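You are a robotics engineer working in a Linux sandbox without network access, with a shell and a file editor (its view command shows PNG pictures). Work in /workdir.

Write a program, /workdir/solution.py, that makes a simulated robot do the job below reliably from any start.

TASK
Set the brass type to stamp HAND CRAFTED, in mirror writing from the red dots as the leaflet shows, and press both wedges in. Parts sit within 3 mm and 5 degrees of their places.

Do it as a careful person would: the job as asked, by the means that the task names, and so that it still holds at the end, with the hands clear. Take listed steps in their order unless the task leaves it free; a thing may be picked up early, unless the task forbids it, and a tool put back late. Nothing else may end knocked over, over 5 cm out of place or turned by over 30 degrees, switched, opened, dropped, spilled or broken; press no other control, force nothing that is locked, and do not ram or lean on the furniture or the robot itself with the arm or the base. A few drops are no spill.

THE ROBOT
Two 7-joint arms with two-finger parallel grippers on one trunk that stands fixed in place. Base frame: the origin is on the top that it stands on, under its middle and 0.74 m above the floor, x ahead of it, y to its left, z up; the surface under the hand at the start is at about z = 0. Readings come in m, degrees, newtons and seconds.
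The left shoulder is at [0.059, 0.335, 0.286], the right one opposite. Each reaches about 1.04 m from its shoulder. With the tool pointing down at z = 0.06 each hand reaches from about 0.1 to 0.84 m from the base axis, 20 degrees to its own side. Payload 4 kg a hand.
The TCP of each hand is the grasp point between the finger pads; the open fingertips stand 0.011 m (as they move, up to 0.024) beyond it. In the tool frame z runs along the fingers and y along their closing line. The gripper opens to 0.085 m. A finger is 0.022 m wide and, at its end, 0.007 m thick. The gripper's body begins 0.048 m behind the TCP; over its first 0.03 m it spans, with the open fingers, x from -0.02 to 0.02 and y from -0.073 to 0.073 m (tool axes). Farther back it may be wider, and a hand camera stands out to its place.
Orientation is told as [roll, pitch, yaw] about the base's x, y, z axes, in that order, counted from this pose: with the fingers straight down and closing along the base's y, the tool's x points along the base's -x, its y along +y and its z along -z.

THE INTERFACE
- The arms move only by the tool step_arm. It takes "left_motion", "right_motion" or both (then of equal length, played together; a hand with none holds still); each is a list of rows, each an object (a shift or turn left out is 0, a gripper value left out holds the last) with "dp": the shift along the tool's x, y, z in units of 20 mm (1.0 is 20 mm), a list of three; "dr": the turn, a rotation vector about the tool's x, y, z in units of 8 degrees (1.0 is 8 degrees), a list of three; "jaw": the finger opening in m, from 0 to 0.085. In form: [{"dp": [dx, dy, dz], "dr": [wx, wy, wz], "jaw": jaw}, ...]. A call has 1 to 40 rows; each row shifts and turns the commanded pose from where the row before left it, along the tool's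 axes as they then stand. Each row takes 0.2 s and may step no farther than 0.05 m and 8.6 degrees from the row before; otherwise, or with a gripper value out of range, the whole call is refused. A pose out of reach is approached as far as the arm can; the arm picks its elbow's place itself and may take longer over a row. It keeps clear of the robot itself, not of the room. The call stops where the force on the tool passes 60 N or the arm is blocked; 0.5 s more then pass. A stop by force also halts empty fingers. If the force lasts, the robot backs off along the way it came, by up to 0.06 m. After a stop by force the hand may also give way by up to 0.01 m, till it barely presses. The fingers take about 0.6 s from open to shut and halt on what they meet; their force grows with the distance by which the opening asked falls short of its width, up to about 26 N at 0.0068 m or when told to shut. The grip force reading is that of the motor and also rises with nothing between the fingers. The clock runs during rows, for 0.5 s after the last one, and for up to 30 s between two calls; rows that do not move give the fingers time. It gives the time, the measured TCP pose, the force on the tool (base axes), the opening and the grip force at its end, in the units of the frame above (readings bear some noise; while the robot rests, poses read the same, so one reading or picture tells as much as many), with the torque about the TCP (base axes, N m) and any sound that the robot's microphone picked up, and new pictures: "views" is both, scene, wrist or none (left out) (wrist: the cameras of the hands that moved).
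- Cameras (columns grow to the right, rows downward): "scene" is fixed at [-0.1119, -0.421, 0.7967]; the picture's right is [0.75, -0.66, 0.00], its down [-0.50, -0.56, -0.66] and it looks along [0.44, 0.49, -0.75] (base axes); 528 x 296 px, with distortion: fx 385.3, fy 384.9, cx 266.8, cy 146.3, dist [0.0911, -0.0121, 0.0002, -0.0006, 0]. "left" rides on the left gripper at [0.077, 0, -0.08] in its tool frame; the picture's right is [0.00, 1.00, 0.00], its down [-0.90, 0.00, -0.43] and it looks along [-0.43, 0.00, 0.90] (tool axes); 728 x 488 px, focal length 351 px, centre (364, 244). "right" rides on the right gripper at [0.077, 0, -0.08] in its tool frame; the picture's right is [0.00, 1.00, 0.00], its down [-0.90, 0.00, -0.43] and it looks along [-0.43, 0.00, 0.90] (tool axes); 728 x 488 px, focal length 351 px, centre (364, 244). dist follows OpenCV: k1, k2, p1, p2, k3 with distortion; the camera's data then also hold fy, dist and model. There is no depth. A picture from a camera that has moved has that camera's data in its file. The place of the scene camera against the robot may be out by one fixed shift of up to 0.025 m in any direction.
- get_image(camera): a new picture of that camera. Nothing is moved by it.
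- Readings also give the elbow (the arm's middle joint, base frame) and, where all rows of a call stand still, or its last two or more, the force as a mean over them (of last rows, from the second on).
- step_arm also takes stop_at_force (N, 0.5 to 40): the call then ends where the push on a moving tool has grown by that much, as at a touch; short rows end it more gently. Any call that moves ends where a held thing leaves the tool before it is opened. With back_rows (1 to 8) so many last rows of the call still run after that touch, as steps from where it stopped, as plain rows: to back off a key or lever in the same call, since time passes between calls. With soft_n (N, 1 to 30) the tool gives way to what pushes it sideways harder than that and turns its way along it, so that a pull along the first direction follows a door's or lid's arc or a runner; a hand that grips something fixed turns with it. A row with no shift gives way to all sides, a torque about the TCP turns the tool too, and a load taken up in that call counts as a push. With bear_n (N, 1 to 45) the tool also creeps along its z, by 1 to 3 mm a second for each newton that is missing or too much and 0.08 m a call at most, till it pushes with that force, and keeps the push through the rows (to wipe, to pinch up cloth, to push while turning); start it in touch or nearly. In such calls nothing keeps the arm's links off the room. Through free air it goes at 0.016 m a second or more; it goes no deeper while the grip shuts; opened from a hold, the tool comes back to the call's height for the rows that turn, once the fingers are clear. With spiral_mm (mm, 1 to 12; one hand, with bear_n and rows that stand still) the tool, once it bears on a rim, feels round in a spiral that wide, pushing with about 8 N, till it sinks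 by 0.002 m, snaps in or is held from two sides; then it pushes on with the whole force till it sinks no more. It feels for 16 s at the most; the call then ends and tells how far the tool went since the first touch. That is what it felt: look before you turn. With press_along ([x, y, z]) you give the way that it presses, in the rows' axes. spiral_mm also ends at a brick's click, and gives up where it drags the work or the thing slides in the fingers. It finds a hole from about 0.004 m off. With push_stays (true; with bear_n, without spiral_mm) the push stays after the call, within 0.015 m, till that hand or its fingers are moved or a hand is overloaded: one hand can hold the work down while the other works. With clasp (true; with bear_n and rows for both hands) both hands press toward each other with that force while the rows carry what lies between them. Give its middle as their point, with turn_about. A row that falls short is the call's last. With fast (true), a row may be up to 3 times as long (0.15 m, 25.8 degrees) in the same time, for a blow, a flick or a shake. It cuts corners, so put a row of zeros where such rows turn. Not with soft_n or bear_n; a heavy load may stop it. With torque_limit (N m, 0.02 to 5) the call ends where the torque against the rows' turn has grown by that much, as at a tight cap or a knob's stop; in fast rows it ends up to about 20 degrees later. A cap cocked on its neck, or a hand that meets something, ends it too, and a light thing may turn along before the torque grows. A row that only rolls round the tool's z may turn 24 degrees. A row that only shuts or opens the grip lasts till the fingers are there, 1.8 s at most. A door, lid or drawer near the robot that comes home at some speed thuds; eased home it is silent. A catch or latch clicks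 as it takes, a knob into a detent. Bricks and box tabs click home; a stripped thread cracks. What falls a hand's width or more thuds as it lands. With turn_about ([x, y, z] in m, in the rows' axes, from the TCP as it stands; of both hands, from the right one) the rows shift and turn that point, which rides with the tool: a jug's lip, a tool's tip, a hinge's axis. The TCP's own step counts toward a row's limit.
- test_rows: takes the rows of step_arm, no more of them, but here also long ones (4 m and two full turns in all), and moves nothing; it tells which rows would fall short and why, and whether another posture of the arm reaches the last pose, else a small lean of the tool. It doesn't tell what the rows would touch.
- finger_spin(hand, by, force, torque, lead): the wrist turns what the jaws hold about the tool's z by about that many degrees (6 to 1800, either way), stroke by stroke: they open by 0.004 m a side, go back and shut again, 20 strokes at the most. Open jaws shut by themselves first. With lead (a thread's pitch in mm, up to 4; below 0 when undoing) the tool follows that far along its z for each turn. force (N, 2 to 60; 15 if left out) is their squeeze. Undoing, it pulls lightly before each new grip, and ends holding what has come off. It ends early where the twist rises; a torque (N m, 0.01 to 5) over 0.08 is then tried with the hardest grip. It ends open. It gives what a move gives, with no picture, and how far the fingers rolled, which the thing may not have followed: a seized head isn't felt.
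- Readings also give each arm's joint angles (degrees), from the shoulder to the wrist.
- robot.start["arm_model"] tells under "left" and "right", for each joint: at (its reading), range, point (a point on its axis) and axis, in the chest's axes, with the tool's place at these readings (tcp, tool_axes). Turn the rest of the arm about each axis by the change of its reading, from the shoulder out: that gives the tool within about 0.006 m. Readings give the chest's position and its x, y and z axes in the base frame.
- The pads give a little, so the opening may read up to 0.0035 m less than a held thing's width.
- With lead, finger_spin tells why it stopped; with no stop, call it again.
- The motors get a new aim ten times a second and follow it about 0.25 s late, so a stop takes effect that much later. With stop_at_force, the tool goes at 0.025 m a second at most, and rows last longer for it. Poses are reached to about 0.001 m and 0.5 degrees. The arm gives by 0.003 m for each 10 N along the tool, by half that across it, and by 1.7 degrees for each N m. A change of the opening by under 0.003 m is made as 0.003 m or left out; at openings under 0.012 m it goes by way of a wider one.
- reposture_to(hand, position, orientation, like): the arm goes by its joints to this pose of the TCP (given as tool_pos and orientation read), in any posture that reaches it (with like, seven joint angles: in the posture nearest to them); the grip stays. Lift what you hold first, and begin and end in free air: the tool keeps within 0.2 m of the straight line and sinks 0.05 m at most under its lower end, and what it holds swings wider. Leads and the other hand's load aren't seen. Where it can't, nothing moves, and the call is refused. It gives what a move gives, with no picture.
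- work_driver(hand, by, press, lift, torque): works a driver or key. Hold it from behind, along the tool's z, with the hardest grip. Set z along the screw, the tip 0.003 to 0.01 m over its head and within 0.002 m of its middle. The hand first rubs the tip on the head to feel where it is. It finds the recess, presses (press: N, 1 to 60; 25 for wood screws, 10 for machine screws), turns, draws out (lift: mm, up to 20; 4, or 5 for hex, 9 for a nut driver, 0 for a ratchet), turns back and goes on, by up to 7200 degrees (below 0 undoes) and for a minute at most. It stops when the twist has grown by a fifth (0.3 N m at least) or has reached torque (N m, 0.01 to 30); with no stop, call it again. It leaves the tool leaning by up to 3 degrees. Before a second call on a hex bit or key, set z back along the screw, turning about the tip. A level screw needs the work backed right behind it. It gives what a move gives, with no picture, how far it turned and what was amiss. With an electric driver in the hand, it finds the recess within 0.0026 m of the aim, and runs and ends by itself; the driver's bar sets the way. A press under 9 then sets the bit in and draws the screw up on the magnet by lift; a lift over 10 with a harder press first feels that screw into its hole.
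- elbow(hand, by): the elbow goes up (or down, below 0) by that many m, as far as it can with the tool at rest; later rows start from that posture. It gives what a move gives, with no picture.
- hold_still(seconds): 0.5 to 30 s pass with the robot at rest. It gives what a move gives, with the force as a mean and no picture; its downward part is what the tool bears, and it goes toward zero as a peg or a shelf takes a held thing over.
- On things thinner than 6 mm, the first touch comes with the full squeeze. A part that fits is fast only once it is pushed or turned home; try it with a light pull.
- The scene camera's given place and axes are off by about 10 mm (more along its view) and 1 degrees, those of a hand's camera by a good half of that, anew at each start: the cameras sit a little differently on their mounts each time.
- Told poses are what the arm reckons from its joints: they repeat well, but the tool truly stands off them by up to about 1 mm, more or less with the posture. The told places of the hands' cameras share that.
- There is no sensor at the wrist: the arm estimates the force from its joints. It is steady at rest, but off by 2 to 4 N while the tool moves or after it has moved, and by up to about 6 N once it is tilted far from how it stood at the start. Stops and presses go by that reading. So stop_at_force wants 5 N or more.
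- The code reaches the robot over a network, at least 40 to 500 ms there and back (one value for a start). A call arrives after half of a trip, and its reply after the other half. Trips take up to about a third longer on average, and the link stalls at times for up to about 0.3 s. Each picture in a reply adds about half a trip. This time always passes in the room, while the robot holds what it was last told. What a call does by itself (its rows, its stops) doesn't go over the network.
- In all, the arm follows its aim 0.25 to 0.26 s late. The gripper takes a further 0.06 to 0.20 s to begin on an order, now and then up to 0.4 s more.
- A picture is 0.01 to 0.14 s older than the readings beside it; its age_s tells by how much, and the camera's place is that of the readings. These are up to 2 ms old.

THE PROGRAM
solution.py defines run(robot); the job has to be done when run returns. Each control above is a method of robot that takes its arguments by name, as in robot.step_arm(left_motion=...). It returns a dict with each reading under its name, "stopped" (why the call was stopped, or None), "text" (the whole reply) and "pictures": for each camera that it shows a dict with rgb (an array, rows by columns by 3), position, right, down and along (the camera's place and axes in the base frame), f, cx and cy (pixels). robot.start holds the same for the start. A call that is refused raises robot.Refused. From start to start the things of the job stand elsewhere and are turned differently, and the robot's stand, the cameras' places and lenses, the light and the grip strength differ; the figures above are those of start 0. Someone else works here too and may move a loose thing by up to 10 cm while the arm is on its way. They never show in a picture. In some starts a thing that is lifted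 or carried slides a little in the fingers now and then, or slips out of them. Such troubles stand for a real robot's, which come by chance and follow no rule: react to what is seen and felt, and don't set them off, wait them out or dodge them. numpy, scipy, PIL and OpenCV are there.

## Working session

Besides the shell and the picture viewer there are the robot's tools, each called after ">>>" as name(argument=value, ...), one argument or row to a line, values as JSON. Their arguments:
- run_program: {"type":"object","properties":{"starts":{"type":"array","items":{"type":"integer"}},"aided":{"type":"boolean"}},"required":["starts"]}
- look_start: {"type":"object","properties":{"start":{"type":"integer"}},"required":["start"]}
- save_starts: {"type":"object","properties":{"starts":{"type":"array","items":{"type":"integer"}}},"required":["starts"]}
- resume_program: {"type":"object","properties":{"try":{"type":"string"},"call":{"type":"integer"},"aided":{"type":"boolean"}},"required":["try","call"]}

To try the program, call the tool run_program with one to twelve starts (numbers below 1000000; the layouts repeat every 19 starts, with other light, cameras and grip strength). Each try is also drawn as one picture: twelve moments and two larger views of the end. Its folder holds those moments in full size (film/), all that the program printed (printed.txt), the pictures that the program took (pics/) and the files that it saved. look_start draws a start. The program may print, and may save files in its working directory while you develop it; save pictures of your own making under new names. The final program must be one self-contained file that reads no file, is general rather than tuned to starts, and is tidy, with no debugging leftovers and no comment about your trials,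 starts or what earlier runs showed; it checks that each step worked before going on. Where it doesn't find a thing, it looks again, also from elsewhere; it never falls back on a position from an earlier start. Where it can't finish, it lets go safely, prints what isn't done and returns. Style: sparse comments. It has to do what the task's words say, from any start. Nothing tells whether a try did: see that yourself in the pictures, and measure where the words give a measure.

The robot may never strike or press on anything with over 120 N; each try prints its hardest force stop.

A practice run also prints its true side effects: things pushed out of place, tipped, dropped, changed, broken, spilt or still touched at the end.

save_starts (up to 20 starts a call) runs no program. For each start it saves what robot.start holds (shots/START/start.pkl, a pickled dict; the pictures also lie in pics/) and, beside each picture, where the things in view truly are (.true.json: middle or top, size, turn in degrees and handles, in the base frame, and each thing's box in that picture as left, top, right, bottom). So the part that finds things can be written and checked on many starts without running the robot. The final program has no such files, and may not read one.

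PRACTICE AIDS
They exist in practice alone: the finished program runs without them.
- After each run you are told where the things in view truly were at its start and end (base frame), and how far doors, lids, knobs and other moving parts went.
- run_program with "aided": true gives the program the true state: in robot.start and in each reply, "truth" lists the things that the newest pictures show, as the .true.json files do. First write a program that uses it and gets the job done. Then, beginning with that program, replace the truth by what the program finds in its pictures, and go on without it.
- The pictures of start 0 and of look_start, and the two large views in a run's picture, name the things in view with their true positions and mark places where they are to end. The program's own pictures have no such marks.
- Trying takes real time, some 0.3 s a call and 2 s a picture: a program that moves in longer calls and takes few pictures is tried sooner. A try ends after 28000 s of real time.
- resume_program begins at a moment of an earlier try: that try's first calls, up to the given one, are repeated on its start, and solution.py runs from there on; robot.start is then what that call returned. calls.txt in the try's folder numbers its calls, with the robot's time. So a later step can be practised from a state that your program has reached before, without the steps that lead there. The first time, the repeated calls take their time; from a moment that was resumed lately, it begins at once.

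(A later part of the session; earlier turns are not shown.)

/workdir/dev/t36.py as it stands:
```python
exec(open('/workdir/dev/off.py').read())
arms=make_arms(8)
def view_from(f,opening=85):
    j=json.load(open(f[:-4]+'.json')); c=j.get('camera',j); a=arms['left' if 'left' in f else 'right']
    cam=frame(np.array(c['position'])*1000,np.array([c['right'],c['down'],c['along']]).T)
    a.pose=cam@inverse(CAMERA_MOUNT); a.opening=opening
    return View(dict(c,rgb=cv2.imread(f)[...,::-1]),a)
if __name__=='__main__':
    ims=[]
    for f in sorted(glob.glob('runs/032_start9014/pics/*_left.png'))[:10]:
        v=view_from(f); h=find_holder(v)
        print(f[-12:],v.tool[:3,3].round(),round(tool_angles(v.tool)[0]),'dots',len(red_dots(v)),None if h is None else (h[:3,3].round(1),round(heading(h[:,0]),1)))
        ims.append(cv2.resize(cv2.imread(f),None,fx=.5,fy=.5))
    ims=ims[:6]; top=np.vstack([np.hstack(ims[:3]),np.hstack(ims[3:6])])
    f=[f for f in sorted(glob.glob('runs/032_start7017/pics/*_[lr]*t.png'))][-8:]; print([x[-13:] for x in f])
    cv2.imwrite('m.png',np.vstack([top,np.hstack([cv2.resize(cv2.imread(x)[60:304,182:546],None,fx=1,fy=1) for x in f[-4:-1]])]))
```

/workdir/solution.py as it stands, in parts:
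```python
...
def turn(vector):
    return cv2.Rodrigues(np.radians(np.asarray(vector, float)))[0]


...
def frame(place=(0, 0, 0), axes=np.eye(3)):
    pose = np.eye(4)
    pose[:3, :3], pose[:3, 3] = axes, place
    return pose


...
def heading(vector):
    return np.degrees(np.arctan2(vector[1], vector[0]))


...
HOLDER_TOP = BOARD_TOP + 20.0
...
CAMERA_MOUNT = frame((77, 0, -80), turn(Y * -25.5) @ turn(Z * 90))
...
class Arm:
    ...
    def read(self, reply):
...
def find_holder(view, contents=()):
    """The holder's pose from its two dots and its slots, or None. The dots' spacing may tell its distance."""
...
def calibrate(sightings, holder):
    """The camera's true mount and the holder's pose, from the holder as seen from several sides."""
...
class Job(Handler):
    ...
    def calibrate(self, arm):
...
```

>>> run_program(
  starts=[20016,21003,22012,23001,24009,25017,26006,27014,28003,29011],
)

```text
start 20016: the program ran to its end; ended at 1281 s after 642 calls; force stops 0; side effects: none; picture: runs/033_start20016/film.png
truly, at the start (base frame, m): diamond type block middle [0.235, 0.158, 0.023], turned 30.0 degrees; letter h type block middle [0.264, -0.315, 0.023], turned -118.0 degrees; letter a type block middle [0.177, -0.09, 0.023], turned 145.0 degrees; letter n type block middle [0.111, -0.148, 0.011], turned 13.0 degrees; letter d type block middle [0.34, 0.108, 0.023], turned 5.0 degrees; diamond type block middle [0.289, 0.272, 0.023], turned -17.0 degrees; letter c type block middle [0.329, 0.281, 0.023], turned -64.0 degrees; letter r type block middle [0.15, -0.197, 0.023], turned 12.0 degrees; letter a type block middle [0.27, 0.138, 0.023], turned -24.0 degrees; letter f type block middle [0.124, -0.066, 0.011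], turned -46.0 degrees; letter t type block middle [0.388, -0.297, 0.023], turned -101.0 degrees; letter e type block middle [0.197, 0.092, 0.023], turned 179.0 degrees; letter d type block middle [0.168, 0.053, 0.023], turned 138.0 degrees; locking wedge middle [0.194, -0.246, 0.018], turned -2.0 degrees; locking wedge middle [0.162, -0.333, 0.018], turned -63.0 degrees; type leaflet middle [0.562, -0.03, 0.133], turned -95.0 degrees
truly, at the end (base frame, m): diamond type block middle [0.302, -0.078, 0.034], turned -90.0 degrees; letter h type block middle [0.302, -0.062, 0.034], turned 90.0 degrees; letter a type block middle [0.302, -0.049, 0.034], turned -90.0 degrees; letter n type block middle [0.302, -0.035, 0.034], turned -90.0 degrees; letter d type block middle [0.258, -0.003, 0.034], turned -90.0 degrees; diamond type block middle [0.302, -0.006, 0.034], turned -90.0 degrees; letter c type block middle [0.258, -0.081, 0.034], turned -90.0 degrees; letter r type block middle [0.258, -0.068, 0.034], turned -90.0 degrees; letter a type block middle [0.258, -0.054, 0.034], turned -90.0 degrees; letter f type block middle [0.258, -0.041, 0.034], turned -90.0 degrees; letter t type block middle [0.258, -0.029, 0.034], turned -90.0 degrees; letter e type block middle [0.258, -0.016, 0.034], turned -90.0 degrees; letter d type block middle [0.302, -0.022, 0.034], turned -90.0 degrees; locking wedge middle [0.302, 0.011, 0.033], turned 91.0 degrees; locking wedge middle [0.258, 0.011, 0.033], turned -90.0 degrees; letter b type block middle [0.24, 0.232, 0.023], turned -90.0 degrees
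Setback: stopped (left hand): the held thing left the tool; the commanded pose is now the measured one
Setback: there is no clear way for the left arm
Setback: the letter N slipped
Setback: there is no clear way for the left arm
Setback: the letter A was not where it had been seen
Setback: stopped (right hand): the held thing left the tool; the commanded pose is now the measured one
Both rows are set and wedged.

start 21003: the program ran to its end; ended at 1205 s after 614 calls; force stops 0; side effects: none; picture: runs/033_start21003/film.png
truly, at the start (base frame, m): diamond type block middle [0.307, 0.406, 0.023], turned 50.0 degrees; letter h type block middle [0.249, -0.067, 0.023], turned 54.0 degrees; letter a type block middle [0.174, 0.192, 0.011], turned -64.0 degrees; letter n type block middle [0.198, -0.188, 0.023], turned -142.0 degrees; letter d type block middle [0.304, 0.201, 0.023], turned 165.0 degrees; diamond type block middle [0.332, 0.342, 0.023], turned 142.0 degrees; letter c type block middle [0.176, 0.241, 0.007], turned 25.0 degrees; letter r type block middle [0.176, 0.014, 0.011], turned 42.0 degrees; letter a type block middle [0.169, 0.129, 0.007], turned 85.0 degrees; letter f type block middle [0.223, -0.031, 0.023], turned 105.0 degrees; letter t type block middle [0.339, -0.106, 0.023], turned -93.0 degrees; letter e type block middle [0.163, 0.057, 0.011], turned -15.0 degrees; letter d type block middle [0.226, 0.034, 0.023], turned -98.0 degrees; locking wedge middle [0.331, -0.219, 0.018], turned 173.0 degrees; locking wedge middle [0.206, 0.204, 0.018], turned 166.0 degrees; type leaflet middle [0.586, 0.076, 0.133], turned -91.0 degrees
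truly, at the end (base frame, m): diamond type block middle [0.352, 0.094, 0.034], turned 90.0 degrees; letter h type block middle [0.352, 0.038, 0.034], turned 90.0 degrees; letter a type block middle [0.353, 0.051, 0.034], turned -90.0 degrees; letter n type block middle [0.352, 0.065, 0.034], turned -90.0 degrees; letter d type block middle [0.308, 0.097, 0.034], turned -90.0 degrees; diamond type block middle [0.352, 0.022, 0.034], turned 90.0 degrees; letter c type block middle [0.308, 0.019, 0.034], turned -90.0 degrees; letter r type block middle [0.308, 0.033, 0.034], turned -90.0 degrees; letter a type block middle [0.308, 0.046, 0.034], turned -90.0 degrees; letter f type block middle [0.308, 0.059, 0.034], turned -90.0 degrees; letter t type block middle [0.308, 0.071, 0.034], turned -90.0 degrees; letter e type block middle [0.308, 0.084, 0.034], turned -90.0 degrees; letter d type block middle [0.352, 0.078, 0.034], turned -90.0 degrees; locking wedge middle [0.308, 0.111, 0.033], turned 90.0 degrees; locking wedge middle [0.352, 0.111, 0.033], turned 90.0 degrees; letter b type block middle [0.29, 0.332, 0.023], turned -90.0 degrees
Setback: stopped (left hand): the held thing left the tool; the commanded pose is now the measured one
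Setback: stopped (left hand): the held thing left the tool; the commanded pose is now the measured one
Setback: stopped (right hand): the held thing left the tool; the commanded pose is now the measured one
Both rows are set and wedged.

start 22012: the program ran to its end; ended at 928 s after 506 calls; force stops 0; side effects: none; picture: runs/033_start22012/film.png
truly, at the start (base frame, m): diamond type block middle [0.302, 0.209, 0.023], turned 46.0 degrees; letter h type block middle [0.305, -0.276, 0.023], turned 143.0 degrees; letter a type block middle [0.269, 0.109, 0.023], turned 105.0 degrees; letter n type block middle [0.181, -0.198, 0.023], turned 152.0 degrees; letter d type block middle [0.145, -0.061, 0.023], turned -124.0 degrees; diamond type block middle [0.229, 0.328, 0.023], turned -21.0 degrees; letter c type block middle [0.306, 0.327, 0.023], turned -10.0 degrees; letter r type block middle [0.353, -0.007, 0.023], turned -108.0 degrees; letter a type block middle [0.158, 0.156, 0.023], turned 34.0 degrees; letter f type block middle [0.204, -0.289, 0.023], turned -141.0 degrees; letter t type block middle [0.265, -0.275, 0.023], turned -95.0 degrees; letter e type block middle [0.111, -0.06, 0.011], turned 149.0 degrees; letter d type block middle [0.356, 0.098, 0.023], turned 29.0 degrees; locking wedge middle [0.197, 0.091, 0.018], turned -14.0 degrees; locking wedge middle [0.147, 0.091, 0.018], turned 72.0 degrees; type leaflet middle [0.569, 0.012, 0.133], turned -92.0 degrees
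truly, at the end (base frame, m): diamond type block middle [0.302, -0.028, 0.034], turned -90.0 degrees; letter h type block middle [0.302, -0.012, 0.034], turned -90.0 degrees; letter a type block middle [0.302, 0.001, 0.034], turned -90.0 degrees; letter n type block middle [0.302, 0.015, 0.034], turned -90.0 degrees; letter d type block middle [0.258, 0.047, 0.034], turned -90.0 degrees; diamond type block middle [0.302, 0.044, 0.034], turned -90.0 degrees; letter c type block middle [0.258, -0.031, 0.034], turned -90.0 degrees; letter r type block middle [0.258, -0.018, 0.034], turned -90.0 degrees; letter a type block middle [0.258, -0.004, 0.034], turned -90.0 degrees; letter f type block middle [0.258, 0.009, 0.034], turned -90.0 degrees; letter t type block middle [0.258, 0.021, 0.034], turned -90.0 degrees; letter e type block middle [0.258, 0.034, 0.034], turned -90.0 degrees; letter d type block middle [0.302, 0.028, 0.034], turned -90.0 degrees; locking wedge middle [0.302, 0.061, 0.033], turned -90.0 degrees; locking wedge middle [0.258, 0.061, 0.033], turned -90.0 degrees; letter b type block middle [0.24, 0.282, 0.023], turned -90.0 degrees
Setback: stopped (right hand): the held thing left the tool; the commanded pose is now the measured one
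Setback: the fingers find no room round the diamond
Setback: there is no clear way for the right arm
Both rows are set and wedged.

start 23001: the program ran to its end; ended at 764 s after 427 calls; force stops 0; side effects: none; picture: runs/033_start23001/film.png
truly, at the start (base frame, m): diamond type block middle [0.279, 0.214, 0.023], turned -9.0 degrees; letter h type block middle [0.456, -0.073, 0.023], turned -16.0 degrees; letter a type block middle [0.29, 0.154, 0.023], turned -7.0 degrees; letter n type block middle [0.363, -0.229, 0.023], turned 10.0 degrees; letter d type block middle [0.311, 0.022, 0.023], turned -136.0 degrees; diamond type block middle [0.326, 0.312, 0.023], turned -78.0 degrees; letter c type block middle [0.222, 0.204, 0.011], turned -91.0 degrees; letter r type block middle [0.379, -0.131, 0.023], turned 62.0 degrees; letter a type block middle [0.272, -0.077, 0.023], turned 104.0 degrees; letter f type block middle [0.256, -0.289, 0.023], turned 164.0 degrees; letter t type block middle [0.219, 0.055, 0.011], turned -41.0 degrees; letter e type block middle [0.392, -0.084, 0.023], turned 89.0 degrees; letter d type block middle [0.227, 0.096, 0.011], turned 88.0 degrees; locking wedge middle [0.204, -0.104, 0.006], turned 99.0 degrees; locking wedge middle [0.438, -0.202, 0.018], turned 4.0 degrees; letter b type block middle [0.34, 0.282, 0.023], turned -90.0 degrees
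truly, at the end (base frame, m): diamond type block middle [0.402, -0.028, 0.034], turned -90.0 degrees; letter h type block middle [0.402, -0.012, 0.034], turned -90.0 degrees; letter a type block middle [0.358, -0.004, 0.034], turned -90.0 degrees; letter n type block middle [0.402, 0.015, 0.034], turned 90.0 degrees; letter d type block middle [0.402, 0.028, 0.034], turned -90.0 degrees; diamond type block middle [0.402, 0.044, 0.034], turned -90.0 degrees; letter c type block middle [0.358, -0.031, 0.034], turned -90.0 degrees; letter r type block middle [0.358, -0.018, 0.034], turned -90.0 degrees; letter a type block middle [0.402, 0.001, 0.034], turned -90.0 degrees; letter f type block middle [0.358, 0.009, 0.034], turned -90.0 degrees; letter t type block middle [0.358, 0.021, 0.034], turned -90.0 degrees; letter e type block middle [0.358, 0.034, 0.034], turned -90.0 degrees; letter d type block middle [0.358, 0.047, 0.034], turned -90.0 degrees; locking wedge middle [0.402, 0.061, 0.033], turned 90.0 degrees; locking wedge middle [0.358, 0.061, 0.033], turned 90.0 degrees; letter b type block middle [0.34, 0.282, 0.023], turned -90.0 degrees
Both rows are set and wedged.

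start 24009: the program ran to its end; ended at 1002 s after 471 calls; force stops 0; side effects: none; picture: runs/033_start24009/film.png
truly, at the start (base frame, m): diamond type block middle [0.242, 0.218, 0.023], turned 120.0 degrees; letter h type block middle [0.178, -0.131, 0.006], turned -2.0 degrees; letter a type block middle [0.237, 0.125, 0.023], turned -42.0 degrees; letter n type block middle [0.421, -0.28, 0.023], turned 100.0 degrees; letter d type block middle [0.166, -0.099, 0.011], turned -46.0 degrees; diamond type block middle [0.337, 0.279, 0.023], turned 170.0 degrees; letter c type block middle [0.397, 0.311, 0.023], turned -130.0 degrees; letter r type block middle [0.212, -0.076, 0.023], turned 99.0 degrees; letter a type block middle [0.416, 0.122, 0.023], turned -155.0 degrees; letter f type block middle [0.234, -0.246, 0.023], turned -147.0 degrees; letter t type block middle [0.37, -0.323, 0.023], turned -155.0 degrees; letter e type block middle [0.166, 0.03, 0.011], turned 126.0 degrees; letter d type block middle [0.203, -0.188, 0.023], turned 30.0 degrees; locking wedge middle [0.176, -0.037, 0.006], turned -174.0 degrees; locking wedge middle [0.228, -0.323, 0.018], turned -96.0 degrees; type leaflet middle [0.587, -0.051, 0.133], turned -90.0 degrees
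truly, at the end (base frame, m): diamond type block middle [0.353, -0.078, 0.034], turned 90.0 degrees; letter h type block middle [0.352, -0.062, 0.034], turned -90.0 degrees; letter a type block middle [0.308, -0.054, 0.034], turned -90.0 degrees; letter n type block middle [0.352, -0.035, 0.034], turned 90.0 degrees; letter d type block middle [0.352, -0.022, 0.034], turned -90.0 degrees; diamond type block middle [0.352, -0.006, 0.034], turned 90.0 degrees; letter c type block middle [0.309, -0.081, 0.034], turned -90.0 degrees; letter r type block middle [0.308, -0.068, 0.034], turned -90.0 degrees; letter a type block middle [0.352, -0.049, 0.034], turned -90.0 degrees; letter f type block middle [0.309, -0.041, 0.034], turned -90.0 degrees; letter t type block middle [0.308, -0.029, 0.034], turned -90.0 degrees; letter e type block middle [0.308, -0.016, 0.034], turned -90.0 degrees; letter d type block middle [0.308, -0.003, 0.034], turned -90.0 degrees; locking wedge middle [0.352, 0.011, 0.033], turned -90.0 degrees; locking wedge middle [0.308, 0.011, 0.033], turned 89.0 degrees; letter b type block middle [0.29, 0.232, 0.023], turned -90.0 degrees
Both rows are set and wedged.

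start 25017: the program ran to its end; ended at 1022 s after 524 calls; force stops 0; side effects: none; picture: runs/033_start25017/film.png
truly, at the start (base frame, m): diamond type block middle [0.285, 0.321, 0.023], turned 10.0 degrees; letter h type block middle [0.289, -0.166, 0.023], turned 37.0 degrees; letter a type block middle [0.235, 0.126, 0.023], turned 120.0 degrees; letter n type block middle [0.368, -0.103, 0.023], turned 67.0 degrees; letter d type block middle [0.101, -0.05, 0.011], turned 159.0 degrees; diamond type block middle [0.292, 0.276, 0.023], turned 167.0 degrees; letter c type block middle [0.089, 0.025, 0.011], turned -13.0 degrees; letter r type block middle [0.362, -0.042, 0.023], turned 124.0 degrees; letter a type block middle [0.211, -0.181, 0.023], turned -91.0 degrees; letter f type block middle [0.386, -0.303, 0.023], turned 6.0 degrees; letter e type block middle [0.288, 0.182, 0.023], turned -13.0 degrees; letter d type block middle [0.213, 0.023, 0.023], turned 28.0 degrees; locking wedge middle [0.183, -0.075, 0.018], turned 163.0 degrees; locking wedge middle [0.278, -0.25, 0.018], turned 115.0 degrees; type holder middle [0.28, 0.015, 0.022], turned -90.0 degrees; letter p type block middle [0.24, -0.156, 0.023], turned -90.0 degrees
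truly, at the end (base frame, m): diamond type block middle [0.302, 0.044, 0.034], turned -90.0 degrees; letter h type block middle [0.302, -0.012, 0.034], turned 90.0 degrees; letter a type block middle [0.302, 0.002, 0.034], turned -90.0 degrees; letter n type block middle [0.302, 0.015, 0.034], turned 90.0 degrees; letter d type block middle [0.258, 0.047, 0.034], turned -90.0 degrees; diamond type block middle [0.302, -0.028, 0.034], turned 90.0 degrees; letter c type block middle [0.258, -0.031, 0.034], turned -90.0 degrees; letter r type block middle [0.258, -0.017, 0.034], turned -90.0 degrees; letter a type block middle [0.259, -0.003, 0.034], turned -90.0 degrees; letter f type block middle [0.259, 0.01, 0.034], turned -90.0 degrees; letter t type block middle [0.258, 0.022, 0.034], turned -90.0 degrees; letter e type block middle [0.258, 0.034, 0.034], turned -90.0 degrees; letter d type block middle [0.302, 0.028, 0.034], turned -90.0 degrees; locking wedge middle [0.302, 0.061, 0.033], turned 90.0 degrees; locking wedge middle [0.258, 0.061, 0.033], turned 90.0 degrees; letter b type block middle [0.24, 0.282, 0.023], turned -90.0 degrees
Setback: the letter T was not where it had been seen
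Both rows are set and wedged.

start 26006: the program ran to its end; ended at 833 s after 412 calls; force stops 0; side effects: none; picture: runs/033_start26006/film.png
truly, at the start (base frame, m): diamond type block middle [0.438, 0.199, 0.023], turned -2.0 degrees; letter h type block middle [0.423, -0.295, 0.023], turned -58.0 degrees; letter a type block middle [0.2, 0.063, 0.011], turned 24.0 degrees; letter n type block middle [0.332, -0.266, 0.023], turned 136.0 degrees; letter d type block middle [0.209, -0.113, 0.011], turned 157.0 degrees; diamond type block middle [0.251, 0.197, 0.023], turned 136.0 degrees; letter c type block middle [0.404, 0.226, 0.023], turned -84.0 degrees; letter r type block middle [0.48, -0.221, 0.023], turned -59.0 degrees; letter a type block middle [0.443, 0.105, 0.023], turned -54.0 degrees; letter f type block middle [0.274, 0.089, 0.023], turned -135.0 degrees; letter t type block middle [0.431, -0.071, 0.023], turned -178.0 degrees; letter e type block middle [0.4, 0.176, 0.023], turned -103.0 degrees; letter d type block middle [0.39, 0.13, 0.023], turned 93.0 degrees; locking wedge middle [0.313, 0.005, 0.018], turned 6.0 degrees; locking wedge middle [0.294, 0.161, 0.018], turned 58.0 degrees; letter b type block middle [0.34, 0.282, 0.023], turned -90.0 degrees
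truly, at the end (base frame, m): diamond type block middle [0.403, -0.028, 0.034], turned -90.0 degrees; letter h type block middle [0.402, -0.012, 0.034], turned -90.0 degrees; letter a type block middle [0.358, -0.004, 0.034], turned -90.0 degrees; letter n type block middle [0.402, 0.015, 0.034], turned 90.0 degrees; letter d type block middle [0.358, 0.047, 0.034], turned -90.0 degrees; diamond type block middle [0.403, 0.044, 0.034], turned 90.0 degrees; letter c type block middle [0.358, -0.031, 0.034], turned -90.0 degrees; letter r type block middle [0.358, -0.017, 0.034], turned -90.0 degrees; letter a type block middle [0.402, 0.001, 0.034], turned -90.0 degrees; letter f type block middle [0.359, 0.009, 0.034], turned -90.0 degrees; letter t type block middle [0.359, 0.021, 0.034], turned -90.0 degrees; letter e type block middle [0.358, 0.034, 0.034], turned -90.0 degrees; letter d type block middle [0.403, 0.028, 0.034], turned -90.0 degrees; locking wedge middle [0.402, 0.061, 0.033], turned -90.0 degrees; locking wedge middle [0.358, 0.061, 0.033], turned 91.0 degrees; letter b type block middle [0.34, 0.282, 0.023], turned -90.0 degrees
Both rows are set and wedged.

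start 27014: the program ran to its end; ended at 1063 s after 555 calls; force stops 0; side effects: none; picture: runs/033_start27014/film.png
truly, at the start (base frame, m): diamond type block middle [0.275, 0.153, 0.023], turned 78.0 degrees; letter h type block middle [0.259, -0.332, 0.023], turned -95.0 degrees; letter a type block middle [0.291, -0.199, 0.023], turned 165.0 degrees; letter n type block middle [0.278, -0.168, 0.023], turned 67.0 degrees; letter d type block middle [0.315, 0.008, 0.023], turned -17.0 degrees; diamond type block middle [0.267, 0.095, 0.023], turned -126.0 degrees; letter c type block middle [0.436, 0.269, 0.023], turned -144.0 degrees; letter r type block middle [0.293, -0.1, 0.023], turned 178.0 degrees; letter a type block middle [0.257, 0.059, 0.023], turned 160.0 degrees; letter f type block middle [0.465, -0.227, 0.023], turned 74.0 degrees; letter t type block middle [0.28, -0.261, 0.023], turned 40.0 degrees; letter e type block middle [0.362, 0.073, 0.023], turned 19.0 degrees; letter d type block middle [0.417, -0.258, 0.023], turned -174.0 degrees; locking wedge middle [0.213, 0.068, 0.006], turned -32.0 degrees; locking wedge middle [0.332, -0.4, 0.018], turned 79.0 degrees; letter b type block middle [0.34, 0.182, 0.023], turned -90.0 degrees
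truly, at the end (base frame, m): diamond type block middle [0.403, -0.128, 0.034], turned 90.0 degrees; letter h type block middle [0.402, -0.112, 0.034], turned -90.0 degrees; letter a type block middle [0.403, -0.099, 0.034], turned -90.0 degrees; letter n type block middle [0.402, -0.085, 0.034], turned 90.0 degrees; letter d type block middle [0.403, -0.072, 0.034], turned -90.0 degrees; diamond type block middle [0.403, -0.056, 0.034], turned 90.0 degrees; letter c type block middle [0.358, -0.131, 0.034], turned -90.0 degrees; letter r type block middle [0.358, -0.118, 0.034], turned -90.0 degrees; letter a type block middle [0.358, -0.104, 0.034], turned -90.0 degrees; letter f type block middle [0.358, -0.091, 0.034], turned -90.0 degrees; letter t type block middle [0.358, -0.079, 0.034], turned -90.0 degrees; letter e type block middle [0.358, -0.066, 0.034], turned -90.0 degrees; letter d type block middle [0.358, -0.053, 0.034], turned -90.0 degrees; locking wedge middle [0.358, -0.039, 0.033], turned 90.0 degrees; locking wedge middle [0.402, -0.039, 0.033], turned -90.0 degrees; letter p type block middle [0.34, -0.256, 0.023], turned -90.0 degrees
Setback: stopped (right hand): the held thing left the tool; the commanded pose is now the measured one
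Setback: stopped (right hand): the held thing left the tool; the commanded pose is now the measured one
Setback: the diamond slipped
Setback: stopped (right hand): the held thing left the tool; the commanded pose is now the measured one
Setback: stopped (right hand): the held thing left the tool; the commanded pose is now the measured one
Both rows are set and wedged.

start 28003: the program ran to its end; ended at 1089 s after 553 calls; force stops 0; side effects: none; picture: runs/033_start28003/film.png
truly, at the start (base frame, m): letter h type block middle [0.403, 0.013, 0.023], turned -95.0 degrees; letter a type block middle [0.338, 0.085, 0.023], turned -104.0 degrees; letter n type block middle [0.239, -0.244, 0.023], turned 117.0 degrees; letter d type block middle [0.227, 0.021, 0.023], turned 84.0 degrees; letter c type block middle [0.385, 0.234, 0.023], turned 39.0 degrees; letter r type block middle [0.249, -0.2, 0.023], turned 144.0 degrees; letter a type block middle [0.192, 0.065, 0.023], turned 176.0 degrees; letter f type block middle [0.246, -0.312, 0.023], turned -105.0 degrees; letter t type block middle [0.358, -0.333, 0.023], turned -104.0 degrees; letter e type block middle [0.209, -0.165, 0.023], turned -160.0 degrees; letter d type block middle [0.227, -0.05, 0.023], turned -102.0 degrees; locking wedge middle [0.259, 0.036, 0.018], turned -157.0 degrees; locking wedge middle [0.192, -0.121, 0.018], turned -172.0 degrees; type leaflet middle [0.612, -0.069, 0.133], turned -90.0 degrees; letter b type block middle [0.29, 0.232, 0.023], turned -90.0 degrees; letter p type block middle [0.29, -0.206, 0.023], turned -90.0 degrees
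truly, at the end (base frame, m): diamond type block middle [0.352, -0.006, 0.034], turned 90.0 degrees; letter h type block middle [0.352, -0.062, 0.034], turned -90.0 degrees; letter a type block middle [0.352, -0.049, 0.034], turned -90.0 degrees; letter n type block middle [0.352, -0.035, 0.034], turned 90.0 degrees; letter d type block middle [0.308, -0.003, 0.034], turned -90.0 degrees; diamond type block middle [0.352, -0.078, 0.034], turned -90.0 degrees; letter c type block middle [0.308, -0.081, 0.034], turned -90.0 degrees; letter r type block middle [0.308, -0.068, 0.034], turned -90.0 degrees; letter a type block middle [0.308, -0.054, 0.034], turned -90.0 degrees; letter f type block middle [0.308, -0.041, 0.034], turned -90.0 degrees; letter t type block middle [0.308, -0.029, 0.034], turned -90.0 degrees; letter e type block middle [0.308, -0.016, 0.034], turned -90.0 degrees; letter d type block middle [0.352, -0.022, 0.034], turned -90.0 degrees; locking wedge middle [0.352, 0.011, 0.033], turned 90.0 degrees; locking wedge middle [0.308, 0.011, 0.033], turned 90.0 degrees; letter b type block middle [0.29, 0.232, 0.023], turned -90.0 degrees
Setback: stopped (left hand): the held thing left the tool; the commanded pose is now the measured one
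Setback: stopped (right hand): the held thing left the tool; the commanded pose is now the measured one
Setback: stopped (left hand): the held thing left the tool; the commanded pose is now the measured one
Setback: stopped (left hand): the held thing left the tool; the commanded pose is now the measured one
Both rows are set and wedged.

start 29011: the program ran to its end; ended at 911 s after 479 calls; force stops 0; side effects: none; picture: runs/033_start29011/film.png
truly, at the start (base frame, m): diamond type block middle [0.295, 0.456, 0.023], turned -40.0 degrees; letter h type block middle [0.212, 0.068, 0.023], turned -64.0 degrees; letter a type block middle [0.418, 0.098, 0.023], turned 175.0 degrees; letter n type block middle [0.171, 0.051, 0.011], turned 26.0 degrees; letter d type block middle [0.215, 0.023, 0.023], turned -173.0 degrees; diamond type block middle [0.302, 0.316, 0.023], turned -170.0 degrees; letter r type block middle [0.413, -0.015, 0.023], turned -165.0 degrees; letter a type block middle [0.401, 0.176, 0.023], turned 167.0 degrees; letter f type block middle [0.174, 0.155, 0.011], turned 30.0 degrees; letter t type block middle [0.359, -0.195, 0.023], turned 101.0 degrees; letter e type block middle [0.178, -0.109, 0.011], turned -46.0 degrees; letter d type block middle [0.215, -0.053, 0.023], turned -10.0 degrees; locking wedge middle [0.371, -0.127, 0.018], turned 173.0 degrees; locking wedge middle [0.304, -0.183, 0.018], turned -35.0 degrees; type holder middle [0.33, 0.115, 0.022], turned -90.0 degrees; letter o type block middle [0.29, -0.008, 0.023], turned -90.0 degrees
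truly, at the end (base frame, m): diamond type block middle [0.352, 0.144, 0.034], turned -90.0 degrees; letter h type block middle [0.352, 0.088, 0.034], turned -90.0 degrees; letter a type block middle [0.352, 0.101, 0.034], turned -90.0 degrees; letter n type block middle [0.352, 0.115, 0.034], turned 90.0 degrees; letter d type block middle [0.352, 0.128, 0.034], turned -90.0 degrees; diamond type block middle [0.352, 0.072, 0.034], turned 90.0 degrees; letter c type block middle [0.308, 0.069, 0.034], turned -90.0 degrees; letter r type block middle [0.308, 0.082, 0.034], turned -90.0 degrees; letter a type block middle [0.308, 0.096, 0.034], turned -90.0 degrees; letter f type block middle [0.308, 0.109, 0.034], turned -90.0 degrees; letter t type block middle [0.308, 0.121, 0.034], turned -90.0 degrees; letter e type block middle [0.308, 0.134, 0.034], turned -90.0 degrees; letter d type block middle [0.308, 0.147, 0.034], turned -90.0 degrees; locking wedge middle [0.352, 0.161, 0.033], turned -90.0 degrees; locking wedge middle [0.308, 0.161, 0.033], turned -90.0 degrees; letter b type block middle [0.29, 0.382, 0.023], turned -90.0 degrees
Setback: the letter C was not where it had been seen
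Setback: stopped (left hand): the held thing left the tool; the commanded pose is now the measured one
Both rows are set and wedged.
```

```bash
cd /workdir && md5sum solution.py runs/033_*/solution.py | cut -c1-32 | sort | uniq -c; cat runs/033_*/printed.txt | sed -E 's/\((left|right) hand\)//; s/letter .|diamond/part/; s/(left|right) arm/arm/' | cut -c1-60 | sort | uniq -c; grep -nE "note\(|checkpoint|open\(|truth|pickle" solution.py; cat > dev/t40.py <<'E'
src=open('/workdir/dev/t36.py').read().split("if __name__")[0]; exec(src)
for d in sorted(glob.glob('runs/033_*')):
    out=[]
    for h in('left','right'):
        V=[v for v in map(view_from,sorted(glob.glob(d+'/pics/*_%s.png'%h))[1:7]) if v.tool[2,3]<135][:4]
        S=[(v.tool,v.to_camera@p) for v in V for p in [find_holder(v)] if p is not None]; p=S[0][0]@CAMERA_MOUNT@S[0][1]
        m,H,miss=calibrate(S,frame(np.r_[p[:2,3],HOLDER_TOP],turn(Z*heading(p[:,0])))); out.append((len(S),round(miss,2),H[:2,3].round(1).tolist()))
    print(d[9:],out)
E
python3 dev/t40.py
```

```text
     11 e450a533562141e3d6832352155347b8
     10 Both rows are set and wedged.
     15 Setback: stopped : the held thing left the tool; the command
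      1 Setback: the fingers find no room round the part
      2 Setback: the part slipped
      3 Setback: the part was not where it had been seen
      3 Setback: there is no clear way for the arm
start20016 [(4, 0.13, [280.0, -35.8]), (4, 0.13, [279.5, -34.5])]
start21003 [(4, 0.12, [331.1, 64.3]), (4, 0.14, [330.5, 65.8])]
start22012 [(4, 0.15, [280.6, 15.0]), (4, 0.15, [279.2, 15.5])]
start23001 [(4, 0.16, [380.3, 14.7]), (4, 0.08, [378.8, 15.5])]
start24009 [(4, 0.17, [330.6, -34.8]), (4, 0.13, [329.2, -35.0])]
start25017 [(4, 0.14, [280.1, 15.9]), (4, 0.13, [280.4, 14.6])]
start26006 [(4, 0.14, [380.4, 14.9]), (4, 0.17, [379.4, 16.3])]
start27014 [(4, 0.17, [381.1, -84.9]), (4, 0.17, [378.7, -83.9])]
start28003 [(4, 0.12, [329.7, -35.1]), (4, 0.11, [331.1, -35.5])]
start29011 [(4, 0.13, [329.6, 114.6]), (4, 0.12, [330.5, 116.5])]
```

View /workdir/runs/033_start27014/film.png

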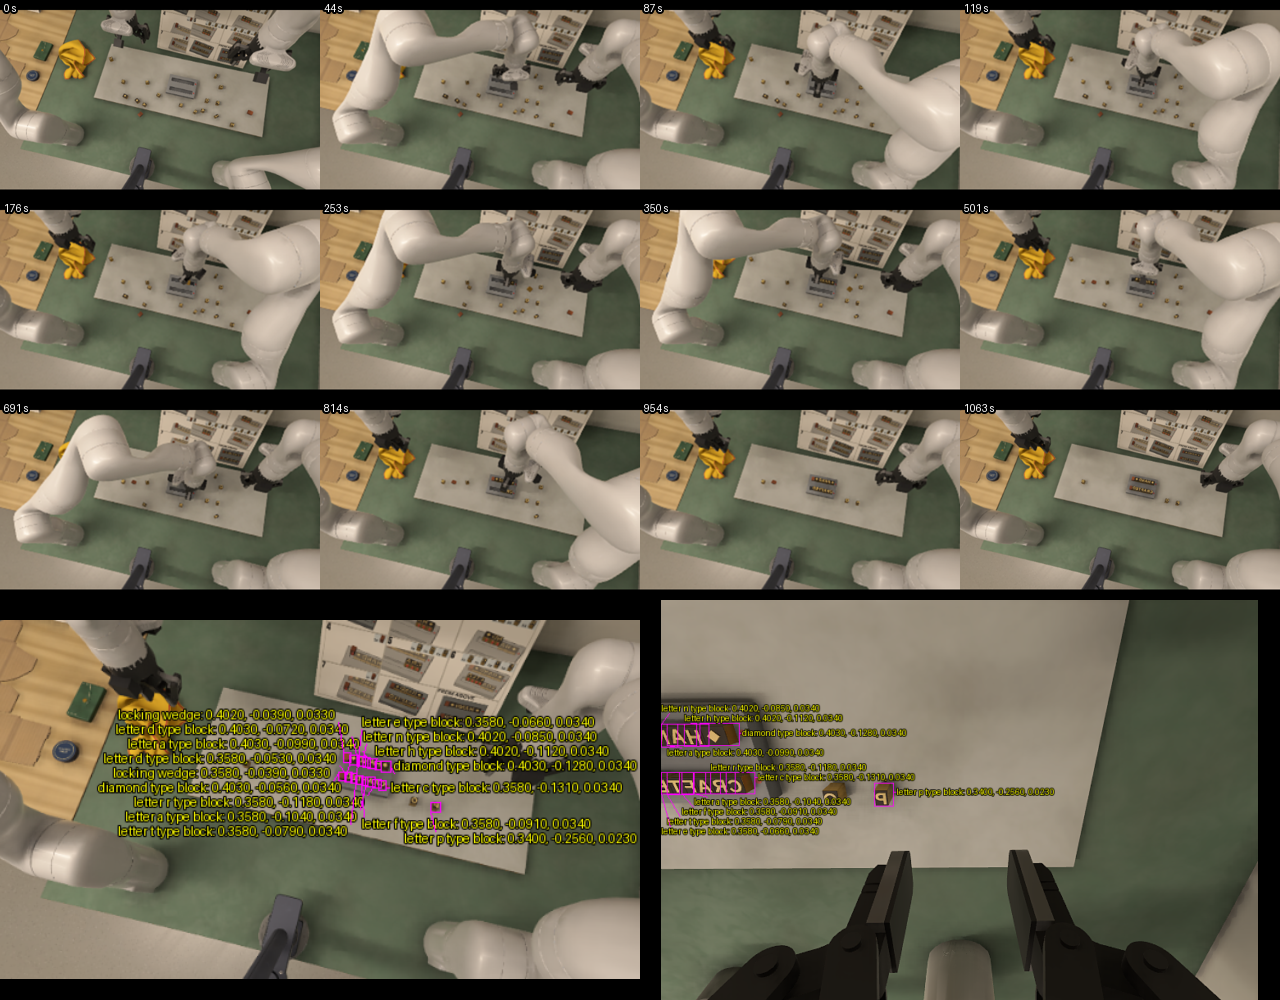

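```bash
cd /workdir && md5sum solution.py dev/final_v3.py && python3 -c "import ast;ast.parse(open('solution.py').read());print('parses')" && grep -nE "truth|open\(|pickle|imwrite|\.save\(" solution.py; ls -d runs/033*
```

```text
e450a533562141e3d6832352155347b8  solution.py
e450a533562141e3d6832352155347b8  dev/final_v3.py
parses
runs/033_start20016
runs/033_start21003
runs/033_start22012
runs/033_start23001
runs/033_start24009
runs/033_start25017
runs/033_start26006
runs/033_start27014
runs/033_start28003
runs/033_start29011
```

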